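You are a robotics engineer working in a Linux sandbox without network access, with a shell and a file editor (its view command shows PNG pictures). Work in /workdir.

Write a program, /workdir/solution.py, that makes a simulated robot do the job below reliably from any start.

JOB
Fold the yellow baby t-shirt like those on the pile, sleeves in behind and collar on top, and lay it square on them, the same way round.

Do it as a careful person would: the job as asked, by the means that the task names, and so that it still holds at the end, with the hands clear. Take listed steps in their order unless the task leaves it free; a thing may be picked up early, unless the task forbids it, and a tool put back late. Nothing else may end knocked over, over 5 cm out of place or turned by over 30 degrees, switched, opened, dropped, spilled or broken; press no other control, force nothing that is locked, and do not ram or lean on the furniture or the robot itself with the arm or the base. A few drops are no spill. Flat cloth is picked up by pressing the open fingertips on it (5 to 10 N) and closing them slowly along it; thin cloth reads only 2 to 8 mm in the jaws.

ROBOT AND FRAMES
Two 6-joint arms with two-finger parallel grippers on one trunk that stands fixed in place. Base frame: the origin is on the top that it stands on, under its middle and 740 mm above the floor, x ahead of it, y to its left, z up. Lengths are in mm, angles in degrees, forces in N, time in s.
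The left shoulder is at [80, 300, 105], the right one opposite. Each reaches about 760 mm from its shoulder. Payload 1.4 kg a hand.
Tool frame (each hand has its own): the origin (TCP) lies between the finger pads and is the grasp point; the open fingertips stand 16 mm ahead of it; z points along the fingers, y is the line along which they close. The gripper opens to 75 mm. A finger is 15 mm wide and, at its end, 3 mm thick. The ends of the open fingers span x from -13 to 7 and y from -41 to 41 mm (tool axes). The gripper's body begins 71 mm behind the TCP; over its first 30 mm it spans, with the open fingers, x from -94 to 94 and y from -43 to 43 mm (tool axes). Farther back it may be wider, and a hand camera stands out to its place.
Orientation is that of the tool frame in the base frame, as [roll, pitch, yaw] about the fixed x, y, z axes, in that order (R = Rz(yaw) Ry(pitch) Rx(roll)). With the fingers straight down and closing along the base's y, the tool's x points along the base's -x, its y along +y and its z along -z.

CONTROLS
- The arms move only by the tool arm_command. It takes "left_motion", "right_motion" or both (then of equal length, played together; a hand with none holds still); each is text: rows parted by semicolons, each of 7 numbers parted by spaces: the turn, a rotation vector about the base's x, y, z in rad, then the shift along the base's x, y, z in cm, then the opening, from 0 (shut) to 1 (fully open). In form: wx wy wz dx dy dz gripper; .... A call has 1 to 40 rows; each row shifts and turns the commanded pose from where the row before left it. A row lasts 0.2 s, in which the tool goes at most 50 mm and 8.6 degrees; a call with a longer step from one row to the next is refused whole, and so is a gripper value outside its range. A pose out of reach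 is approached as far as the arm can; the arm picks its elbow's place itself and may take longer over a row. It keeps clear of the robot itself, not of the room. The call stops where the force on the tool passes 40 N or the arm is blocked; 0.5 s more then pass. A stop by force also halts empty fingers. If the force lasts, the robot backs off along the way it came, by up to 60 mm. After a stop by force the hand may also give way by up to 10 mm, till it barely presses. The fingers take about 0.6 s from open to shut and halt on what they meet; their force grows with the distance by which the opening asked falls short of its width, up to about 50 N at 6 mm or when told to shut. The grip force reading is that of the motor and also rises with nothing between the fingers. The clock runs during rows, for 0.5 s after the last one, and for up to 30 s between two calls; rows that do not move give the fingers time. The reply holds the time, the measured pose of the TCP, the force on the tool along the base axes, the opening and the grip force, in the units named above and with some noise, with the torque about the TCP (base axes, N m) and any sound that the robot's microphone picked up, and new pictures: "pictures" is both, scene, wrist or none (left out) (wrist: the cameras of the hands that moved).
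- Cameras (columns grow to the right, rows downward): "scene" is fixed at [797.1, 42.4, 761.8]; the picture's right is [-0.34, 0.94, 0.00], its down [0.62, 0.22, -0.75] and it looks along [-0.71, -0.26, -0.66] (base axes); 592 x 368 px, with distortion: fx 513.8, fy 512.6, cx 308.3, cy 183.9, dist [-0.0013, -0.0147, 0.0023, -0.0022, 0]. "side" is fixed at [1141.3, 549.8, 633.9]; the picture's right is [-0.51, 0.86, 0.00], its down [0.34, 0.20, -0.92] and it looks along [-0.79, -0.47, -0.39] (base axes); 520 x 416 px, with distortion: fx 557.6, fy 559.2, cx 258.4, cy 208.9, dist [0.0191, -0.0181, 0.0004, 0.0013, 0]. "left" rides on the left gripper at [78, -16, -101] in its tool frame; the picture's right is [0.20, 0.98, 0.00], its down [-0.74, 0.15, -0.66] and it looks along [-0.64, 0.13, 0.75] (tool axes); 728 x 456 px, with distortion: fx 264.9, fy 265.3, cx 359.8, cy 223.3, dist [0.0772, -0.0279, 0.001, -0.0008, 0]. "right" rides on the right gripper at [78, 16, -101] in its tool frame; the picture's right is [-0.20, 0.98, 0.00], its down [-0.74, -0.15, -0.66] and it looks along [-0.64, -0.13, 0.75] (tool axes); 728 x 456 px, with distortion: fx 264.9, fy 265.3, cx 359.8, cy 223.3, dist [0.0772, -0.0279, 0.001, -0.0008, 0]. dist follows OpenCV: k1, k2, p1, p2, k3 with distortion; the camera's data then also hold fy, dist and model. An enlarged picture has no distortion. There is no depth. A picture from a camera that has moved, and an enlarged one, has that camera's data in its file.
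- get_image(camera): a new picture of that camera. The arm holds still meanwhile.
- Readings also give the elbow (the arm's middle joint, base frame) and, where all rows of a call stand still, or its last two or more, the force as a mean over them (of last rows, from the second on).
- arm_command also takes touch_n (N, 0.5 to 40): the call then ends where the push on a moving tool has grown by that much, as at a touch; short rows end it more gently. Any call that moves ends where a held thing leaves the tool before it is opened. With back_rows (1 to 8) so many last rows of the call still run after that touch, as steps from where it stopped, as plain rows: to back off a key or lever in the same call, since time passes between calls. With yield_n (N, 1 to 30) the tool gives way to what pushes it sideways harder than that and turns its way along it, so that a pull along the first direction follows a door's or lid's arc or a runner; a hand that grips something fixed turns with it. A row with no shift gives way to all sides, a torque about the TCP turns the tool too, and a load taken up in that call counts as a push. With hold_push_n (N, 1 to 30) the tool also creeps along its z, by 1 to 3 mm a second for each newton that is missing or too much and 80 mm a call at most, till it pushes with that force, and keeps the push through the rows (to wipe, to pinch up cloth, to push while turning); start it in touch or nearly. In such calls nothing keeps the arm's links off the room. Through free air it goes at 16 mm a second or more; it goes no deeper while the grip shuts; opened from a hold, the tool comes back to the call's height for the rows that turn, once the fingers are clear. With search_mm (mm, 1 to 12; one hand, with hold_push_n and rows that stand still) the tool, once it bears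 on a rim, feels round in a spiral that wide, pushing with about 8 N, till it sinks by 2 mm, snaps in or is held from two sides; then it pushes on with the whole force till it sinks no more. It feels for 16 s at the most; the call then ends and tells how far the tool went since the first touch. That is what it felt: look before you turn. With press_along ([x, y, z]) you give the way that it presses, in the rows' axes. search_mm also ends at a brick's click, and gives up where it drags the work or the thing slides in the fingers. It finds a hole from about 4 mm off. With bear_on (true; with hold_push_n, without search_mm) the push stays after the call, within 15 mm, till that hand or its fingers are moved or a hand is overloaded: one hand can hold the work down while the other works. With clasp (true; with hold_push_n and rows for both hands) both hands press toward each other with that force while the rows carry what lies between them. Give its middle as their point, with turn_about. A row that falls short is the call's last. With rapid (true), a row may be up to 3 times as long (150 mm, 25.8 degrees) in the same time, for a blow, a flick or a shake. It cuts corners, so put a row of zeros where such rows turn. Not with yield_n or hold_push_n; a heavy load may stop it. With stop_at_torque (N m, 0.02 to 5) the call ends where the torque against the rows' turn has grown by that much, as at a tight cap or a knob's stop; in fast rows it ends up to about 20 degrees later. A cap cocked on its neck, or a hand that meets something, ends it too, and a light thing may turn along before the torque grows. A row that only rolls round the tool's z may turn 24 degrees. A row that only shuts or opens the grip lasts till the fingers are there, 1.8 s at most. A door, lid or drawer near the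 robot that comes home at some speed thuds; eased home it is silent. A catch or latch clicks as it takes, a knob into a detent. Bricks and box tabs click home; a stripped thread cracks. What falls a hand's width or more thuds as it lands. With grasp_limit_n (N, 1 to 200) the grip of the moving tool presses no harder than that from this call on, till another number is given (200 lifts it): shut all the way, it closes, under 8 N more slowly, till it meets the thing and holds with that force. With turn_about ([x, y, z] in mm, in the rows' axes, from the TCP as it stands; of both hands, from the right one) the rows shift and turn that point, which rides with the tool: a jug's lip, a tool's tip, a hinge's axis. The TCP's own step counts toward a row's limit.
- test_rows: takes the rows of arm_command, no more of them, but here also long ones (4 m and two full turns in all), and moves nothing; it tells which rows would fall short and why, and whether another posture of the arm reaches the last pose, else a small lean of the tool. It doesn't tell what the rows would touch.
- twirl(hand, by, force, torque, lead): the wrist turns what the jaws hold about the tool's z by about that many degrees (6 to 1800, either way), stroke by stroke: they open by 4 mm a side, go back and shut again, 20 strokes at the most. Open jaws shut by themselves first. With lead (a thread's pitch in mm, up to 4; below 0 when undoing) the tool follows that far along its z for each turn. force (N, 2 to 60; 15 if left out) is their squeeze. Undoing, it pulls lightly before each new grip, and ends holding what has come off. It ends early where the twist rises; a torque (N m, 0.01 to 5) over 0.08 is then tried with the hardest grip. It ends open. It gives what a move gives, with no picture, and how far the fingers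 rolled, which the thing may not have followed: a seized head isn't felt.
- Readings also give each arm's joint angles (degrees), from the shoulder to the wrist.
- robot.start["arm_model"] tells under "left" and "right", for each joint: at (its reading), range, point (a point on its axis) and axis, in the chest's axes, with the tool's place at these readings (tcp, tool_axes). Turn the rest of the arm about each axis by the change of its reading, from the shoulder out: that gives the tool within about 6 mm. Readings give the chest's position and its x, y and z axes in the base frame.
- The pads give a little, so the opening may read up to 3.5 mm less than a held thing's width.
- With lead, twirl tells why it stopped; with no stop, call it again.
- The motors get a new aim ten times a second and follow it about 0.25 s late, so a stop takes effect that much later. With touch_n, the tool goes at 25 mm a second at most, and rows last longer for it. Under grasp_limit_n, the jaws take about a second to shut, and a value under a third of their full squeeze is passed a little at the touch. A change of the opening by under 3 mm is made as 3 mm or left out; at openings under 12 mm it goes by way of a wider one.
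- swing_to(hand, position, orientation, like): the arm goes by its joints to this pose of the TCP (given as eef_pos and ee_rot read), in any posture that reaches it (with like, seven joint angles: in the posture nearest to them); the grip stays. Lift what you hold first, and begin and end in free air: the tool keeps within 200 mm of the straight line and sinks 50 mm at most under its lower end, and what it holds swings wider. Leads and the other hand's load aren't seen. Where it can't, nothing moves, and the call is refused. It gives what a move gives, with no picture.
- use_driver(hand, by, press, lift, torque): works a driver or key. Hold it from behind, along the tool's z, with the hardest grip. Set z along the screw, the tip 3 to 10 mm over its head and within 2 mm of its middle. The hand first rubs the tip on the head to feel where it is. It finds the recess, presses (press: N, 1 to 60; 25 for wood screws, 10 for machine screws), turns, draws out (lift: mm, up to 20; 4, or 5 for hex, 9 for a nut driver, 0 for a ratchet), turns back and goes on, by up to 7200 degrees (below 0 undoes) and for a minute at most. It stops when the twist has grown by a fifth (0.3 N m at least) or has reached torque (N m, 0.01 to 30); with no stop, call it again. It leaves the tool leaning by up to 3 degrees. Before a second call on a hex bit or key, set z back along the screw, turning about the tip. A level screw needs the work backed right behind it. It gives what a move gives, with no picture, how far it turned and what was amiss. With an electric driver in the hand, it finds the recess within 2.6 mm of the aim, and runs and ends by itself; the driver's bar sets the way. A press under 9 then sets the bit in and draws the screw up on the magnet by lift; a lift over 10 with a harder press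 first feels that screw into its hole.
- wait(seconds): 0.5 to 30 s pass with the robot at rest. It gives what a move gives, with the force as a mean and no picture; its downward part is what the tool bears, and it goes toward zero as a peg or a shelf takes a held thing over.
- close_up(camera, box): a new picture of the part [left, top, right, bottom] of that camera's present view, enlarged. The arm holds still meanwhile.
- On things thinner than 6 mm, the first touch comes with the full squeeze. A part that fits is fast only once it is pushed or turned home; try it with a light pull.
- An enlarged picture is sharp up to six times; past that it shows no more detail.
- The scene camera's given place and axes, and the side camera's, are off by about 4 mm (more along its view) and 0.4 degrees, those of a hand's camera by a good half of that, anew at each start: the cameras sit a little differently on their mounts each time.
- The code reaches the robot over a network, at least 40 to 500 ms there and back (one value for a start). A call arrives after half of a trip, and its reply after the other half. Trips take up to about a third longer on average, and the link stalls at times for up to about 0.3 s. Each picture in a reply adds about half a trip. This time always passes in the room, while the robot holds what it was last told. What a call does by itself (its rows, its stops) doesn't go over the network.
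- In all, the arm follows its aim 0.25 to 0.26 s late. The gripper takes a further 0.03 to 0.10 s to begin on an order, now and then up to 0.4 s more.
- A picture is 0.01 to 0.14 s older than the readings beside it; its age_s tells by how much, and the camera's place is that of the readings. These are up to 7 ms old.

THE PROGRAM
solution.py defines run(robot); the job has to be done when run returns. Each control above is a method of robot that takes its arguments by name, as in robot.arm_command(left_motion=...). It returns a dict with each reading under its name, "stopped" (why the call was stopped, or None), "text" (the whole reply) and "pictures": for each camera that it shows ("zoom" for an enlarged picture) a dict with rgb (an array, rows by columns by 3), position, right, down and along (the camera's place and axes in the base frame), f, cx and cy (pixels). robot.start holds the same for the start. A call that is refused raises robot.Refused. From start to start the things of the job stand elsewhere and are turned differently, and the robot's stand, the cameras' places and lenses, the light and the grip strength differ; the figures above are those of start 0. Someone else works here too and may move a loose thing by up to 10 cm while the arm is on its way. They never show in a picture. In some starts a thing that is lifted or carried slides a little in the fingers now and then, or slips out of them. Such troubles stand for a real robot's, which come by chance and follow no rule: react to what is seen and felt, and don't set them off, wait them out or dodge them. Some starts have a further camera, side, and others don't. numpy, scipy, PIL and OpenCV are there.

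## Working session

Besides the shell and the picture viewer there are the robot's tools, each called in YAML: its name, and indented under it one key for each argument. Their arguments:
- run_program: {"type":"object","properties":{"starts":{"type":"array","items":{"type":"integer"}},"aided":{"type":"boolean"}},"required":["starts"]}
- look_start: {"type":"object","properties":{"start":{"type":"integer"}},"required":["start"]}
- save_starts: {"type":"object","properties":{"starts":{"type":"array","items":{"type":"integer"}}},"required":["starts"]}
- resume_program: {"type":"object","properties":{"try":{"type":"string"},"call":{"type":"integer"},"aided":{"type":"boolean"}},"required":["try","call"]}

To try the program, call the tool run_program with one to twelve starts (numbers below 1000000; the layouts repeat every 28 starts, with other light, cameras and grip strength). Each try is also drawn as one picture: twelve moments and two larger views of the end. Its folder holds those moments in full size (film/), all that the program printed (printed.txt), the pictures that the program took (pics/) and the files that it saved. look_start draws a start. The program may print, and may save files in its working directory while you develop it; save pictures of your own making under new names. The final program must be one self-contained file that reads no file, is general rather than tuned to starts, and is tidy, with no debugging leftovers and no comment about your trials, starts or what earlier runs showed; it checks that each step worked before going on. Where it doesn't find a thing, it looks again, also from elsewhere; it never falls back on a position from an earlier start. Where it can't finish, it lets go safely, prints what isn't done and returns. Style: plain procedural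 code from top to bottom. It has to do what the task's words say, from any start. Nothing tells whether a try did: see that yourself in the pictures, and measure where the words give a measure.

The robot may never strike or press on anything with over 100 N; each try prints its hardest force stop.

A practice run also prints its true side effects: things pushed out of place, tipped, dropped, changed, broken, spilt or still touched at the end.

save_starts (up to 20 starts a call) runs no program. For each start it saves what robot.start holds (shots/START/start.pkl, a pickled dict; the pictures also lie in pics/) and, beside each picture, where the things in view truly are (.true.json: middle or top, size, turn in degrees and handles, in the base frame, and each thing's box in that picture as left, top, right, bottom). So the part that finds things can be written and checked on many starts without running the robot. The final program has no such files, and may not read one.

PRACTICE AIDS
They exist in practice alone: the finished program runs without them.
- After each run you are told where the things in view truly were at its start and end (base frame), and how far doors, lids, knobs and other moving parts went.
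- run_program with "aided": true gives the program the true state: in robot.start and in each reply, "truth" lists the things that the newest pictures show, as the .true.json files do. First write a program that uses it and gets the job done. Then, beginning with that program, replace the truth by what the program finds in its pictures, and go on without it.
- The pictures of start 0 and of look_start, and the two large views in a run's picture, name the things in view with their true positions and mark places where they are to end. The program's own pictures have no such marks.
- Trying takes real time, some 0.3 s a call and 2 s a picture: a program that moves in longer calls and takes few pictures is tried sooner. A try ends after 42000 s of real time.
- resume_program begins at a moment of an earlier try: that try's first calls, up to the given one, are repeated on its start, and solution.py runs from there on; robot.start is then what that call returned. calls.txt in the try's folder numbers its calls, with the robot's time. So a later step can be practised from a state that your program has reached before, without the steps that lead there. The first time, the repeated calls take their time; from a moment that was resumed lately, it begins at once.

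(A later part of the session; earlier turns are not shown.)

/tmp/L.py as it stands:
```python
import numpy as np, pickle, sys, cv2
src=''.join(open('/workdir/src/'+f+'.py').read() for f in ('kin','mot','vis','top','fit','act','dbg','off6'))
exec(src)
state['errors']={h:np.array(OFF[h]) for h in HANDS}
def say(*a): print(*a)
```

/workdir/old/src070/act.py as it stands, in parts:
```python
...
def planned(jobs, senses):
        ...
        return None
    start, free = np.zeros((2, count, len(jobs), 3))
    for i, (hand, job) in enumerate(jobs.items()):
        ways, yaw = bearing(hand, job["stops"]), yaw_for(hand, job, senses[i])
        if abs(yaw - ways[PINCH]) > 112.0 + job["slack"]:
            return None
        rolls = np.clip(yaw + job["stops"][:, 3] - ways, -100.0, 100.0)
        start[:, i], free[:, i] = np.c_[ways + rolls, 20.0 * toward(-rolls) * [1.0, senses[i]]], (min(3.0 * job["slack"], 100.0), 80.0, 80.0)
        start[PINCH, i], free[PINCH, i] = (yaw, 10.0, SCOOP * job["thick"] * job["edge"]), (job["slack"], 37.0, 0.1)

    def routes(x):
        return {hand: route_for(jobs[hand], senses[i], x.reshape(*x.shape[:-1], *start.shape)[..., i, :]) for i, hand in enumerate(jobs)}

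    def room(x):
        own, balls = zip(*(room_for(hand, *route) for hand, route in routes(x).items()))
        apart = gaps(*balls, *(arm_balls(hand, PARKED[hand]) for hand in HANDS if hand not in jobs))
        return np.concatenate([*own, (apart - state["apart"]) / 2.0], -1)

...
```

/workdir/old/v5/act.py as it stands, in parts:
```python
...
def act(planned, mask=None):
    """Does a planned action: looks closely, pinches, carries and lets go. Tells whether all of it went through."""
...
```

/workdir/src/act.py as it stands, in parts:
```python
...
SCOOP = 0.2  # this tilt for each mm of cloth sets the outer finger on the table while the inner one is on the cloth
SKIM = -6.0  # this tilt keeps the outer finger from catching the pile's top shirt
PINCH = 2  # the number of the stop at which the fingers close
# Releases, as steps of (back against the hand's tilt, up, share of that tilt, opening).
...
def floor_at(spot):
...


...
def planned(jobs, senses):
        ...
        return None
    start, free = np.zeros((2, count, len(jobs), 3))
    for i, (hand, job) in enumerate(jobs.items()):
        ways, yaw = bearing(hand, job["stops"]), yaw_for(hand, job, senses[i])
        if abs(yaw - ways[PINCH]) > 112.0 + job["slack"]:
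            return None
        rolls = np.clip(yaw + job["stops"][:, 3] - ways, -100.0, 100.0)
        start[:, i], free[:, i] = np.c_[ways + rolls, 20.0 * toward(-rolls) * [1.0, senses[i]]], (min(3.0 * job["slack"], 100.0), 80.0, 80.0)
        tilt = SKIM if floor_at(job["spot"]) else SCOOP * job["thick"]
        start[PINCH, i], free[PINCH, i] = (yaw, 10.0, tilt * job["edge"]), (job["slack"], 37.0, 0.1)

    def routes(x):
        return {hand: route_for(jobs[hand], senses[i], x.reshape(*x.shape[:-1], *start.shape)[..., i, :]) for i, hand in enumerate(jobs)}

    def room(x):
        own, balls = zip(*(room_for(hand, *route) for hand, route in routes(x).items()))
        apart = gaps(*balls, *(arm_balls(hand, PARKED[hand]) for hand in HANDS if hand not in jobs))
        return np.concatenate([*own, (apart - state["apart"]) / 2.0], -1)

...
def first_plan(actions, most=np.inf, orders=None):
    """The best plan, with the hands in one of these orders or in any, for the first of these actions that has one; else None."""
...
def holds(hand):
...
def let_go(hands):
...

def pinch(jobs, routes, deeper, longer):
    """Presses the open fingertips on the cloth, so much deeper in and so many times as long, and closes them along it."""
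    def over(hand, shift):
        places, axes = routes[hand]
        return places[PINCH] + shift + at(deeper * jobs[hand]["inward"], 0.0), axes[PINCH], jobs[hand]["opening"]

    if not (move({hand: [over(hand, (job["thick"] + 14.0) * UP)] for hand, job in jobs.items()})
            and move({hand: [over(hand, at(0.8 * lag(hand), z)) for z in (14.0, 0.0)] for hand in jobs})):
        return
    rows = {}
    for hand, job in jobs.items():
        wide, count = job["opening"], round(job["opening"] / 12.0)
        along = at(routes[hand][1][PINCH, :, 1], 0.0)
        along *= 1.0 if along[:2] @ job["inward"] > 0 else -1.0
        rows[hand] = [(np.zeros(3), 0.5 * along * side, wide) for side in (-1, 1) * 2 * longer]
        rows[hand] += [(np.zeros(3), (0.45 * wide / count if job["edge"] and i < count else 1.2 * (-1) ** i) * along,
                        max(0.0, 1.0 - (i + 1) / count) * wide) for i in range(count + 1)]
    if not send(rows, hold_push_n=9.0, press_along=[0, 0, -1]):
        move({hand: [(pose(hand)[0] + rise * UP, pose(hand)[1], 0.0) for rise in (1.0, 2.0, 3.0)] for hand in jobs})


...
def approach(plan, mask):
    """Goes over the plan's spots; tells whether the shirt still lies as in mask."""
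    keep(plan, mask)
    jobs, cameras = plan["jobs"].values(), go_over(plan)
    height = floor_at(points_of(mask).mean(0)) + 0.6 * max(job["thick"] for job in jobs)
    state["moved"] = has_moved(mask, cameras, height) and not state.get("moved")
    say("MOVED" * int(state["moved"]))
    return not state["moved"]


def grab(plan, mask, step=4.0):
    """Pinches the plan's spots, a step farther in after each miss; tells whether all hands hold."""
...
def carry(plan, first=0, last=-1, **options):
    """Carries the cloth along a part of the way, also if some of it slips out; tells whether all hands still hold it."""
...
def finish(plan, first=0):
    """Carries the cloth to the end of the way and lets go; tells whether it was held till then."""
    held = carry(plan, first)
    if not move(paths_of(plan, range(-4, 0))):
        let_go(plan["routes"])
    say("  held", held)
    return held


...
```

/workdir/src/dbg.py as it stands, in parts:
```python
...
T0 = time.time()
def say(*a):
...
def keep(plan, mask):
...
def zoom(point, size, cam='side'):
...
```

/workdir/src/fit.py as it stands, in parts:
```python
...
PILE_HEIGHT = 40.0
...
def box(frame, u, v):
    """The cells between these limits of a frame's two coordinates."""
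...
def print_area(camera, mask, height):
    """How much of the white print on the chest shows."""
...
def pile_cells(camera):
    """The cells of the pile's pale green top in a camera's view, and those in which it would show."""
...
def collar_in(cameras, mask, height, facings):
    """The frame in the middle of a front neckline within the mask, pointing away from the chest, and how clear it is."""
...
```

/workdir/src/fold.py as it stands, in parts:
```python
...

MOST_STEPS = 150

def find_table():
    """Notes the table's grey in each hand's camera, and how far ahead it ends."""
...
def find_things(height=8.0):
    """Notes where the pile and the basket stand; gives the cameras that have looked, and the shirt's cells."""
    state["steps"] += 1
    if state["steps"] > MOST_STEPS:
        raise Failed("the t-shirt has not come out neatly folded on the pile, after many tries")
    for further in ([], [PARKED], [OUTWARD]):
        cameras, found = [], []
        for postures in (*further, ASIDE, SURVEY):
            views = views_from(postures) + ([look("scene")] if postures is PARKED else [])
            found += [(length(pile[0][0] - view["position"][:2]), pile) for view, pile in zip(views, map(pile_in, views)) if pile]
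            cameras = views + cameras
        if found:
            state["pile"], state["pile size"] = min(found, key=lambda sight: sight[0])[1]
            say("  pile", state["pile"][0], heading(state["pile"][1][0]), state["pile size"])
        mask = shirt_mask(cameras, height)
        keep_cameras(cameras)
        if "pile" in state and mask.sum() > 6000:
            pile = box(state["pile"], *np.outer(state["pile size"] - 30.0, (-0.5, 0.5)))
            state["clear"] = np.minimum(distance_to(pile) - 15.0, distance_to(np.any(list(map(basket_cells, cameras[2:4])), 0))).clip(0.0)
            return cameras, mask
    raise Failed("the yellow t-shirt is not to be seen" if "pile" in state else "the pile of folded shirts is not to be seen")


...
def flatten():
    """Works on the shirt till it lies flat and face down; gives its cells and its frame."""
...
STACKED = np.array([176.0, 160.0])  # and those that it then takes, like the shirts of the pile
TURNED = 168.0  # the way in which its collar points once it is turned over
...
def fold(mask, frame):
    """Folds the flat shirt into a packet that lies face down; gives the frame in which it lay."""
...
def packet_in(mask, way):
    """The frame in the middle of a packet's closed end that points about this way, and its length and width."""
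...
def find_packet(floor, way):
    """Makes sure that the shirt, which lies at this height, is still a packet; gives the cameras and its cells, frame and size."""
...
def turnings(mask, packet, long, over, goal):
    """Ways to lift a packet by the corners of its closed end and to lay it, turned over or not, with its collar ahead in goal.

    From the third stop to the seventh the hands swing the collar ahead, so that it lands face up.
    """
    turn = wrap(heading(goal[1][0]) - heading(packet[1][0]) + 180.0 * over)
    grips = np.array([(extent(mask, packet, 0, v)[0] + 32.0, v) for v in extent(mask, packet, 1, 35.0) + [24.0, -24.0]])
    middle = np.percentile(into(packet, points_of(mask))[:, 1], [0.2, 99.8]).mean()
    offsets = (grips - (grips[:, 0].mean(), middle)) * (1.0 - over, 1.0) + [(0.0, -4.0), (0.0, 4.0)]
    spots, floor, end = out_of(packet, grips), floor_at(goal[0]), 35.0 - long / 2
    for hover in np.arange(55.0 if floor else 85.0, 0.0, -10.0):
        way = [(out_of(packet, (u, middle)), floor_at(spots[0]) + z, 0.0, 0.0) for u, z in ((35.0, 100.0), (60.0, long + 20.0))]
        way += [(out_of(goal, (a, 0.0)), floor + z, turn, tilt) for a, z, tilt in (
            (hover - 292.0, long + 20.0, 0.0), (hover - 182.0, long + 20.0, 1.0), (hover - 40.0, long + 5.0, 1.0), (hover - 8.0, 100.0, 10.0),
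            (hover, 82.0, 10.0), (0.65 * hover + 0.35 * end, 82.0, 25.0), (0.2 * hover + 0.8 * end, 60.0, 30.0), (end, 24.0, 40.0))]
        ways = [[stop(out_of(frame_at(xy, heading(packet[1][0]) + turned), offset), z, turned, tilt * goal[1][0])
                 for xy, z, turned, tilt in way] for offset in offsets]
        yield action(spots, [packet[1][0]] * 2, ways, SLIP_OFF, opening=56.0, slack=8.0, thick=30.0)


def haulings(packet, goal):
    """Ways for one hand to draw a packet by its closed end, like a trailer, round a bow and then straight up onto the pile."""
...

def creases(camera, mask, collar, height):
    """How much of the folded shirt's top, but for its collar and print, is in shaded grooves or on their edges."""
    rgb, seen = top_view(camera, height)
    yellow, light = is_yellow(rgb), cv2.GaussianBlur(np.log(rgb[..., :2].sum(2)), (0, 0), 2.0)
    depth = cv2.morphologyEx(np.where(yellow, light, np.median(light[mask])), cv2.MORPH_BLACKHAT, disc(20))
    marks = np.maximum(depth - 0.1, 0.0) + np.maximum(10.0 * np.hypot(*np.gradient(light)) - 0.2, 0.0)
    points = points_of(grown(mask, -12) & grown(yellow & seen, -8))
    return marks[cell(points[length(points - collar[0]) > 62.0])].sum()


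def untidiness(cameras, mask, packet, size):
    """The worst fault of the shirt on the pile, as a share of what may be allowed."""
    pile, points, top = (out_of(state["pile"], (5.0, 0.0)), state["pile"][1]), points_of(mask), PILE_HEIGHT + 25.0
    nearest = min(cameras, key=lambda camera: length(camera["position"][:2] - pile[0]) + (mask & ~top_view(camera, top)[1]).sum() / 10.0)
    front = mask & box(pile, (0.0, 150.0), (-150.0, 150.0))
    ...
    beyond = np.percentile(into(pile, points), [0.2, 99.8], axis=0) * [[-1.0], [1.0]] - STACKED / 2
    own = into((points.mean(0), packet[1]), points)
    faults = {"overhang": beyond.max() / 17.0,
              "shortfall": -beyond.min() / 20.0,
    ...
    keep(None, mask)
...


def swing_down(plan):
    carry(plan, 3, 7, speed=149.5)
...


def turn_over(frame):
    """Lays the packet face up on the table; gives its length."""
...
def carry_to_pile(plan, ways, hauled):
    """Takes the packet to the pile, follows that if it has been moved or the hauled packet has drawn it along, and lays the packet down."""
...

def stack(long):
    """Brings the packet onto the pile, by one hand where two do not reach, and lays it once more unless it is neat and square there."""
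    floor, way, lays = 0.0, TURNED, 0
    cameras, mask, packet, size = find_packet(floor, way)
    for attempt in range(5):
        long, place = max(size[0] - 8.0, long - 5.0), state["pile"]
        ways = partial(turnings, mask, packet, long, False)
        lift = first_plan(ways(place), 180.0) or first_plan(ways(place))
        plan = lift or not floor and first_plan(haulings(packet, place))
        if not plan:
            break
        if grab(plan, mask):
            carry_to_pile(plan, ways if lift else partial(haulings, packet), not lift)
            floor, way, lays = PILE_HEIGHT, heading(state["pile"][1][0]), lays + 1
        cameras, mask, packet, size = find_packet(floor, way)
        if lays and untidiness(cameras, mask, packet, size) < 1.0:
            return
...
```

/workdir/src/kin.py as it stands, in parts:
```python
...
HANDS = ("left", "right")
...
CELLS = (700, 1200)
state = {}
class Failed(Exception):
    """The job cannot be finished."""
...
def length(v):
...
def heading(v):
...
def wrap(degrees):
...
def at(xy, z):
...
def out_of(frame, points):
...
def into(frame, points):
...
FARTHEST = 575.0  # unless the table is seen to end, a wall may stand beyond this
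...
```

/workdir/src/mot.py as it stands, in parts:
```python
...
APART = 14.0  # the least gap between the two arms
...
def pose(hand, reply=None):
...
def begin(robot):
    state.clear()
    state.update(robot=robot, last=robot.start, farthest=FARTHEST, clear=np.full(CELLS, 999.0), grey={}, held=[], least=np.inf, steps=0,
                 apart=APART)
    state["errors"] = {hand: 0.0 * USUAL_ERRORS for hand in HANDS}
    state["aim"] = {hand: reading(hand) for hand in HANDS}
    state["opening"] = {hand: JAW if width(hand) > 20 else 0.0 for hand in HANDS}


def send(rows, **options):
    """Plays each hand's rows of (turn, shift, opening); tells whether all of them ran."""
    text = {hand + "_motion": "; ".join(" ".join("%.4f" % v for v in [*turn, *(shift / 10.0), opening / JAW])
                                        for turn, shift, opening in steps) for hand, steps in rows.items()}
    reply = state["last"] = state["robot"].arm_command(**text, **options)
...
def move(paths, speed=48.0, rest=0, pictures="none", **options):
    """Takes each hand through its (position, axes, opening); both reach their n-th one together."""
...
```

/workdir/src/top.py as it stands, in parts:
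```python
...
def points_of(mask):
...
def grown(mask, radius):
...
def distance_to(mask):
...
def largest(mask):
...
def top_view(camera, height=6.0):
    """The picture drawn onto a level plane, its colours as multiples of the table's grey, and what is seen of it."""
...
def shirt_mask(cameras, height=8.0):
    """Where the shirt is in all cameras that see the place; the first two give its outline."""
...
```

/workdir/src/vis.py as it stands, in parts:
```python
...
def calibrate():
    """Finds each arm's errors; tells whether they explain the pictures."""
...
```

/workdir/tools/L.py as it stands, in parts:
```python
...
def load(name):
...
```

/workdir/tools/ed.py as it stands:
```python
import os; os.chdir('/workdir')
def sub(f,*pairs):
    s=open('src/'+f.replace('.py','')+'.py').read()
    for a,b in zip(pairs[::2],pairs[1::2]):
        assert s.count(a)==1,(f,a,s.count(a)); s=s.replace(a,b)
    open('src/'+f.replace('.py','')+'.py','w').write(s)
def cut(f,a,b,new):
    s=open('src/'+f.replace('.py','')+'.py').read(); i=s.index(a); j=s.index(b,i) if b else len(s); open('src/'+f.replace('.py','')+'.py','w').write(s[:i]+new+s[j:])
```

View /workdir/runs/077_start259/film.png

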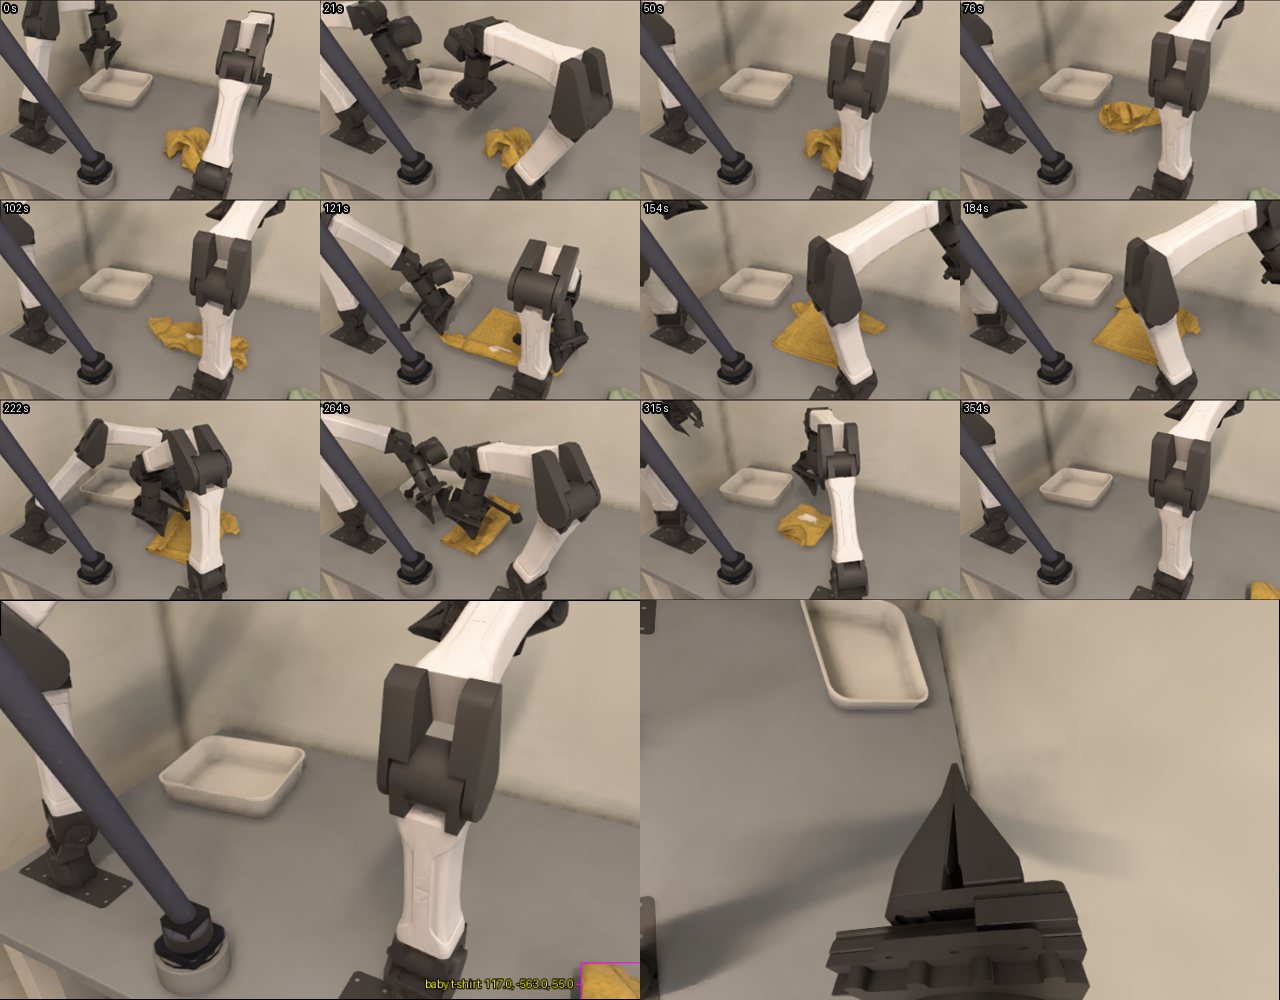

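```bash
cd /workdir; cat > tools/cn.py <<'EOF'
exec(open('/workdir/tools/L.py').read())
for f in sorted(sum((glob.glob('/workdir/runs/'+a+'/top*end.pkl') for a in sys.argv[1:]),[])):
    D=load(f[14:-4]); m=shirt_mask(D['cameras'],58.); P=points_of(m); mid=P.mean(0)
    if not floor_at(mid): continue
    packet,size=packet_in(m,heading(state['pile'][1][0])); pile=state['pile']; t=state['truth']
    front=m&box(pile,(0,150),(-150,150)); collar,clear=collar_in(D['cameras'],front,65.,heading(pile[1][0])+np.array([-15.,0,15]))
    c=into(pile,np.array(t['corners'])[:,:2]); n=into(pile,t['neck'][:2]); e=np.percentile(into(pile,P)[:,1],[.2,99.8]).mean()
    print(f[18:-8],'true: vs bbox %3d vs centre %3d vs pile %3d | seen: packet %3d  bbox %3d pile %3d'%(n[1]-(c[:,1].max()+c[:,1].min())/2, n[1]-into(pile,t['centre'][:2])[1], n[1], into(packet,out_of(collar,(-35,0)))[1], into(pile,collar[0])[1]-e, into(pile,collar[0])[1]), 'size',np.ptp(c,axis=0),'top',t['top_z'],'neck u',int(n[0]),'z',t['neck'][2])
EOF
python3 tools/cn.py '076*' '077*'
```

```text
start239/top16 true: vs bbox  17 vs centre  17 vs pile  19 | seen: packet  16  bbox  13 pile  19 size [163. 166.] top 71.0 neck u 89 z 41.0
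start240/top13 true: vs bbox  -1 vs centre   2 vs pile  -6 | seen: packet  -4  bbox   0 pile  -6 size [158. 154.] top 78.0 neck u 94 z 37.0
start241/top15 true: vs bbox  -3 vs centre   2 vs pile   4 | seen: packet  -4  bbox   0 pile   6 size [188. 146.] top 75.0 neck u 94 z 39.0
start242/top13 true: vs bbox  20 vs centre  26 vs pile  32 | seen: packet  12  bbox  24 pile  36 size [184. 176.] top 72.0 neck u 88 z 42.0
start242/top15 true: vs bbox  20 vs centre  26 vs pile  32 | seen: packet  12  bbox  24 pile  36 size [184. 176.] top 72.0 neck u 88 z 42.0
start242/top18 true: vs bbox  19 vs centre  20 vs pile  17 | seen: packet  20  bbox  20 pile  19 size [157. 184.] top 72.0 neck u 93 z 43.0
start243/top12 true: vs bbox -28 vs centre -23 vs pile -24 | seen: packet -10  bbox -13 pile -12 size [165. 155.] top 78.0 neck u 101 z 46.0
start244/top13 true: vs bbox   0 vs centre   9 vs pile   8 | seen: packet  -9  bbox   6 pile  13 size [184. 168.] top 77.0 neck u 88 z 42.0
start244/top16 true: vs bbox   0 vs centre  11 vs pile   4 | seen: packet  -6  bbox   6 pile   5 size [166. 170.] top 78.0 neck u 86 z 42.0
start245/top14 true: vs bbox   3 vs centre  -2 vs pile   0 | seen: packet   0  bbox  -1 pile  -1 size [169. 180.] top 73.0 neck u 95 z 39.0
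start247/top16 true: vs bbox -17 vs centre -17 vs pile -14 | seen: packet -11  bbox -18 pile -15 size [180. 156.] top 76.0 neck u 81 z 46.0
start248/top11 true: vs bbox   3 vs centre   4 vs pile   3 | seen: packet  15  bbox   6 pile   7 size [164. 143.] top 84.0 neck u 62 z 42.0
start248/top14 true: vs bbox   7 vs centre  13 vs pile   9 | seen: packet  13  bbox  13 pile  13 size [171. 166.] top 81.0 neck u 94 z 36.0
start249/top17 true: vs bbox   2 vs centre  10 vs pile   6 | seen: packet   4  bbox  18 pile  18 size [177. 155.] top 80.0 neck u 93 z 40.0
start250/top17 true: vs bbox -21 vs centre  -7 vs pile  -6 | seen: packet -10  bbox  -9 pile   0 size [200. 161.] top 76.0 neck u 96 z 41.0
start250/top20 true: vs bbox -29 vs centre -11 vs pile -14 | seen: packet -14  bbox  -8 pile   0 size [183. 162.] top 75.0 neck u 94 z 42.0
start250/top23 true: vs bbox -36 vs centre -17 vs pile -26 | seen: packet -15  bbox -10 pile  -9 size [177. 165.] top 74.0 neck u 92 z 42.0
start251/top13 true: vs bbox -12 vs centre -19 vs pile -26 | seen: packet -15  bbox -16 pile -27 size [176. 172.] top 82.0 neck u 97 z 34.0
start252/top13 true: vs bbox   7 vs centre   9 vs pile  14 | seen: packet   8  bbox   9 pile  19 size [166. 153.] top 75.0 neck u 86 z 42.0
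start253/top17 true: vs bbox -44 vs centre -28 vs pile -34 | seen: packet -18  bbox -33 pile -30 size [183. 176.] top 75.0 neck u 95 z 41.0
start253/top38 true: vs bbox  -2 vs centre   8 vs pile   9 | seen: packet  10  bbox  10 pile  11 size [172. 156.] top 75.0 neck u 98 z 38.0
start254/top14 true: vs bbox  -8 vs centre  -7 vs pile -19 | seen: packet -13  bbox -15 pile -20 size [180. 136.] top 75.0 neck u 95 z 33.0
start255/top12 true: vs bbox -13 vs centre -15 vs pile -27 | seen: packet -20  bbox -23 pile -29 size [174. 164.] top 75.0 neck u 95 z 36.0
start256/top11 true: vs bbox   7 vs centre   3 vs pile   1 | seen: packet   7  bbox   5 pile   0 size [178. 157.] top 77.0 neck u 91 z 41.0
start257/top13 true: vs bbox   2 vs centre   6 vs pile   3 | seen: packet  -9  bbox   7 pile   4 size [173. 139.] top 81.0 neck u 100 z 27.0
start258/top13 true: vs bbox -16 vs centre  -1 vs pile  -4 | seen: packet  -5  bbox  -4 pile   1 size [184. 153.] top 77.0 neck u 96 z 38.0
start259/top13 true: vs bbox   1 vs centre   2 vs pile  -1 | seen: packet  13  bbox  13 pile  11 size [154. 171.] top 81.0 neck u 88 z 42.0
start260/top14 true: vs bbox   4 vs centre  17 vs pile  14 | seen: packet   7  bbox  13 pile  11 size [160. 175.] top 74.0 neck u 83 z 42.0
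start260/top29 true: vs bbox  -4 vs centre  -3 vs pile   0 | seen: packet  -4  bbox  -7 pile   0 size [169. 144.] top 72.0 neck u 87 z 42.0
start261/top29 true: vs bbox  -4 vs centre   4 vs pile   4 | seen: packet   4  bbox   6 pile   8 size [161. 163.] top 77.0 neck u 93 z 42.0
start262/top16 true: vs bbox -26 vs centre -16 vs pile -21 | seen: packet -15  bbox -18 pile -19 size [185. 139.] top 77.0 neck u 97 z 34.0
```

```bash
cd /workdir; grep -v '^  t\|KEPT\|gone\|pile\|held True' runs/077_start261/log.txt | head -50 | cut -c1-150; python3 tools/mont.py view/a.png 6 310 $(ls runs/077_start261/top*.png | head -22)
```

```text
calibrated left 62 0 [-0.0, -0.3, 0.4, -1.7, -0.1, -0.5, -5.4, 0.9, -1.4, -0.2, 0.0, -0.0, -0.9, 1.1, -0.7]
calibrated right 43 9 [0.0, 1.0, 0.6, -4.4, -0.4, 0.2, -13.8, -0.7, 2.5, 0.0, -0.0, -0.0, 0.0, 0.8, -6.1]
EDGE [np.float64(482.0), np.float64(484.0)]
SPREAD [(array([ 298., -299.]), 71)] 0 True 430.0
MISSED right
SPREAD [(array([ 315., -277.]), 57)] 0 True 430.0
MISSED right
SPREAD [(array([ 283., -338.]), 111), (array([318.,   6.]), 70)] 346 True 430.0
  span 401
SPREAD [(array([ 313., -112.]), 142), (array([ 178., -309.]), 77)] 239 True 430.0
  span 255
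HEM [278.  92.] -87 up turn 192
  span 201
  flat? [312.  20.] -85 widths [243. 235. 223. 210.] short [35. 30. 11. 22. 19.] sleeves [121. 123.]
HEM [311.  20.] -90  direct 195
  span 211
  flat? [176. -98.] 7 widths [246. 233. 221. 206.] short [40.  0.  0.  0. 20.] sleeves [125. 127.]
HEM [ 176. -100.] 2  direct 201
  span 217
  flat? [173. -98.] 6 widths [245. 234. 224. 205.] short [28.  0.  0.  0. 26.] sleeves [124. 126.]
SPREAD [(array([ 476., -129.]), 138), (array([175.,  26.]), 98)] 338 True 430.0
  span 369
SPREAD [(array([ 337., -101.]), 99), (array([174.,  49.]), 68)] 222 True 430.0
  span 225
  flat? [164. -48.] 3 widths [205. 206. 202. 193.] short [93. 62. 44. 64. 59.] sleeves [124. 108.]
HEM [165. -52.] 3  direct 159
  span 207
  flat? [ 177. -100.] 2 widths [224. 219. 214. 199.] short [73. 53. 46. 66. 61.] sleeves [114. 120.]
HEM [ 177. -105.] 2  direct 182
  span 217
  flat? [ 172. -108.] 1 widths [228. 229. 221. 207.] short [53. 34. 36. 54. 43.] sleeves [116. 121.]
HEM [ 173. -126.] 3  direct 182
  span 215
  flat? [ 181. -106.] -4 widths [235. 231. 221. 206.] short [51.  0. 30. 51. 38.] sleeves [119. 121.]
SPREAD [(array([ 474., -164.]), 121), (array([177.,  -1.]), 97)] 339 True 430.0
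  span 365
SPREAD [(array([349., -43.]), 99), (array([ 177., -271.]), 85)] 285 True 430.0
  span 296
SPREAD [(array([379.,  19.]), 101)] 0 True 430.0
SPREAD [(array([ 235., -326.]), 77), (array([315.,   6.]), 52)] 341 True 430.0
  span 373
SPREAD [(array([ 355., -191.]), 100), (array([176.,  86.]), 93)] 330 True 430.0
  span 399
SPREAD [(array([398.,   3.]), 102), (array([ 183., -292.]), 68)] 365 True 430.0
  span 395
HEM [ 395. -142.] 173 up direct 197
  span 209
  flat? [161. -98.] 0 widths [249. 247. 245. 245.] short [-0. -0. -0. -0.  3.] sleeves [150. 206.]
  edges [161. -98.] -0.8 neck
HEM [161. -95.] 0  direct 201
```

View /workdir/view/a.png

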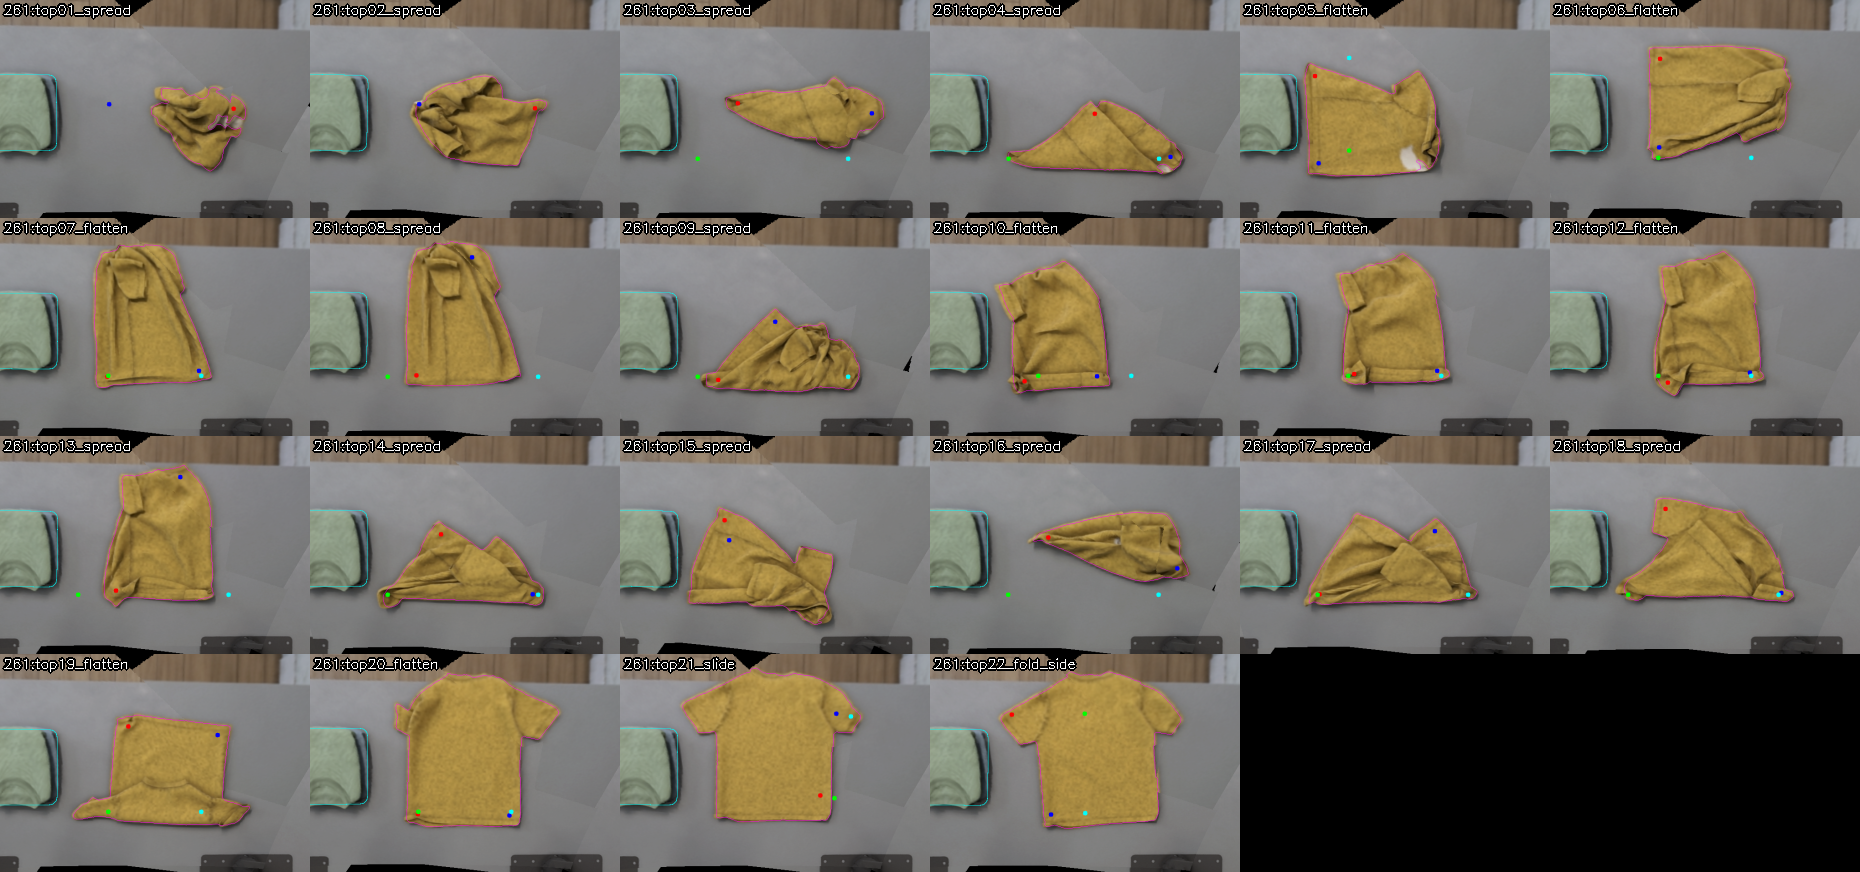

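```bash
cd /workdir; python3 - <<'EOF'
exec(open('/workdir/tools/ed.py').read())
sub('act','SKIM = -6.0  # this tilt keeps the outer finger from catching the pile\'s top shirt\n','',
'''        tilt = SKIM if floor_at(job["spot"]) else SCOOP * job["thick"]
        start[PINCH, i], free[PINCH, i] = (yaw, 10.0, tilt * job["edge"]), (job["slack"], 37.0, 0.1)
''','''        start[PINCH, i], free[PINCH, i] = (yaw, 10.0, SCOOP * job["thick"] * job["edge"]), (job["slack"], 37.0, 0.1)
''',
'''lets go; tells whether it was held till then."""
    held = carry(plan, first)
''','''lets go."""
    carry(plan, first)
    say("  held", all(map(holds, plan["routes"])))
''','''    say("  held", held)
    return held
''','','not state.get("moved")','not state["moved"]')
sub('mot','''    state.update(robot=robot, last=robot.start, farthest=FARTHEST, clear=np.full(CELLS, 999.0), grey={}, held=[], least=np.inf, steps=0,
                 apart=APART)
''','''    state.update(robot=robot,
                 last=robot.start,  # the newest readings
                 farthest=FARTHEST,  # how far ahead the hands may go
                 apart=APART,  # how far apart the arms are to stay
                 clear=np.full(CELLS, 999.0),  # each cell's distance from the pile and the basket
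                 grey={},  # the table's colour in each hand's camera
                 held=[],  # where the hands have last let go of the shirt
                 least=np.inf,  # how far apart two corners have to lie for both hands to spread the shirt
                 moved=False,  # whether the last approach found the shirt moved
                 steps=0)  # how often the table has been looked over
''')
sub('fold','MOST_STEPS = 150','MOST_STEPS = 95','(out_of(packet, (u, middle)), floor_at(spots[0]) + z, 0.0, 0.0)','(out_of(packet, (u, middle)), z, 0.0, 0.0)')
s=open('src/fold.py').read()
i,j=s.index('def creases('),s.index('def untidiness('); creases=s[i:j]
cut('fold','def creases(','def swing_down','')
cut('fold','def stack(long):',None,'''def stack(long):
    """Lifts the packet onto the pile, or draws it there with one hand where two do not reach."""
    for attempt in range(3):
        _, mask, packet, size = find_packet(0.0, TURNED)
        ways, place = partial(turnings, mask, packet, max(size[0] - 8.0, long - 5.0), False), state["pile"]
        lift = first_plan(ways(place), 180.0) or first_plan(ways(place))
        plan = lift or first_plan(haulings(packet, place))
        if plan and grab(plan, mask):
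            carry_to_pile(plan, ways if lift else partial(haulings, packet), not lift)
            return
    raise Rumpled


# ---------------------------------------------------------------- judging the result

'''+creases+'''def faults_of(cameras, mask, packet, size):
    """The faults of the shirt on the pile, each as a share of what may be allowed."""
    pile, points, top = (out_of(state["pile"], (5.0, 0.0)), state["pile"][1]), points_of(mask), PILE_HEIGHT + 25.0
    nearest = min(cameras, key=lambda camera: length(camera["position"][:2] - pile[0]) + (mask & ~top_view(camera, top)[1]).sum() / 10.0)
    front = mask & box(pile, (0.0, 150.0), (-150.0, 150.0))
    collar, clear = collar_in(cameras, front if front.any() else mask, top, heading(pile[1][0]) + np.array([-15.0, 0.0, 15.0]))
    limits = np.percentile(into(pile, points), [0.2, 99.8], axis=0)
    beyond = limits * [[-1.0], [1.0]] - STACKED / 2
    own = into((points.mean(0), packet[1]), points)
    off_middle = into(packet, out_of(collar, (-35.0, 0.0)))[1], into(pile, collar[0])[1] - limits[:, 1].mean()
    faults = {"overhang": beyond.max() / 17.0,
              "shortfall": -beyond.min() / 21.0,
              "wrong size": np.abs(beyond.sum(0) - (2.0, 4.0)).max() / 22.0,
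              "gaps in the outline": (1.0 - mask.sum() / size.prod()) / 0.18,
              "turned": abs(wrap(heading(packet[1][0]) - heading(pile[1][0]))) / 10.0,
              "part sticking out": (np.percentile(np.abs(own), 99.8, axis=0) - np.sqrt(3.0) * own.std(0) - 3.0).max() / 10.0,
              "collar hidden": (1.1 - clear) / 0.55,
              "collar aside": np.abs(off_middle).max() / 21.0,
              "print hidden": 3.0 - max(print_area(camera, grown(mask, -12), top) for camera in cameras) / 1000.0,
              "creases": creases(nearest, mask, collar, top + 5.0) / 370.0,
              "pile uncovered": distance_to(mask)[largest(pile_cells(nearest)[0] & grown(mask, 40))].max(initial=0.0) / 26.0}
    say("RESULT", beyond.T.ravel(), "faults", np.array(list(faults.values())) * 100)
    keep(None, mask)
    zoom(at(points_of(mask).mean(0), 50), 200)
    return faults


def check_stack():
    """Makes sure that the shirt lies neat and square on the pile; the first tries are judged the most strictly."""
    faults = faults_of(*find_packet(PILE_HEIGHT, heading(state["pile"][1][0])))
    worst = max(faults, key=faults.get)
    if faults[worst] < min(0.8 + state["steps"] / 200.0, 1.0):
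        return
    if state["steps"] > MOST_STEPS - 20:
        raise Failed(f"it lies folded on the pile, but with a fault ({worst})")
    raise Rumpled
''')
open('src/main0.py','w').write('''

# ---------------------------------------------------------------- the job

def run(robot):
    begin(robot)
    try:
        if not (calibrate() or calibrate()):
            raise Failed("the hands' cameras cannot be calibrated on the arms' base plates")
        find_table()
        while True:
            with suppress(Rumpled):
                mask, frame = flatten()
                frame = fold(mask, frame)
                long = turn_over(frame)
                stack(long)
                check_stack()
                break
        print("The t-shirt lies folded on the pile.")
    except (Failed, robot.Refused) as failure:
        with suppress(robot.Refused):
            put_down()
        print("Not done: the t-shirt is not neatly folded and stacked:", failure)
    say("END", state["steps"], int(time.time() - T0))
''')
sub('act','''def pinch(jobs''','''def put_down():
    """Lowers whatever the hands still hold, and lets go of it."""
    poses = {hand: pose(hand) for hand in HANDS if holds(hand)}
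    if poses:
        move({hand: [(at(p, min(p[2], PILE_HEIGHT + 50.0)), axes, 0.0)] for hand, (p, axes) in poses.items()})
        let_go(poses)


def pinch(jobs''')
sub('fold','"the t-shirt has not come out neatly folded on the pile, after many tries"','"it has not come out right in many tries"')
EOF
cat > final.sh <<'EOF'
#!/bin/bash
# the clean build
cd /workdir; (cd src; cat kin.py mot.py vis.py top.py fit.py act.py fold.py main0.py) | python3 -c "
import sys,re
s=sys.stdin.read()
s=re.sub(r'(?m)^ +(say|log|keep|keep_views|keep_cameras|note_why|why|zoom)\(.*\n','',s)
s=s.replace('    faults = {\"overhang\"','    return {\"overhang\"').replace('    return faults\n','')
s=re.sub(r'(?m)^ {14}(\"[a-z ]+\": .*/ [0-9.]+[,}])$',lambda m:' '*12+m[1],s)
s=re.sub(r'\n+(# -{20})',r'\n\n\n\1',s)
s=re.sub(r'\n{4,}','\n\n\n',s)
sys.stdout.write(s)" > ${1:-solution.py}
EOF
chmod +x final.sh; ./final.sh /tmp/f.py; python3 -c "
import ast,builtins,collections
s=open('/tmp/f.py').read(); t=ast.parse(s)
loads=collections.Counter(n.id for n in ast.walk(t) if isinstance(n,ast.Name) and isinstance(n.ctx,ast.Load))
stores={n.id for n in ast.walk(t) if isinstance(n,ast.Name) and isinstance(n.ctx,ast.Store)}|{n.name for n in ast.walk(t) if isinstance(n,(ast.FunctionDef,ast.ClassDef))}|{n.arg for n in ast.walk(t) if isinstance(n,ast.arg)}|{a.asname or a.name for n in ast.walk(t) if isinstance(n,(ast.Import,ast.ImportFrom)) for a in n.names}
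print('undefined',set(loads)-stores-set(dir(builtins))); print('unused',stores-set(loads))
for f in t.body:
    if isinstance(f,ast.FunctionDef):
        l={n.id for n in ast.walk(f) if isinstance(n,ast.Name) and isinstance(n.ctx,ast.Load)}; st={n.id for n in ast.walk(f) if isinstance(n,ast.Name) and isinstance(n.ctx,ast.Store)}|{n.arg for n in ast.walk(f) if isinstance(n,ast.arg)}
        if st-l-{'_'}: print(f.name,st-l-{'_'})
L=[len(l) for l in s.split('\n')]; print(len(L),max(L),[sum(x>k for x in L) for k in (100,110,120,130,140)])
"; python3 -m black --version; python3 -m yapf --version; python3 -m autopep8 --version; python3 -m pyflakes --version
```

```text
undefined {'failure'}
unused {'_', 'OTHER', 'rays'}
carry {'attempt'}
fold_side {'attempt'}
fold {'attempt'}
turn_over {'attempt'}
stack {'attempt'}
1474 147 [228, 142, 77, 30, 7]
python3.13: No module named black
python3.13: No module named yapf
python3.13: No module named autopep8
python3.13: No module named pyflakes
```

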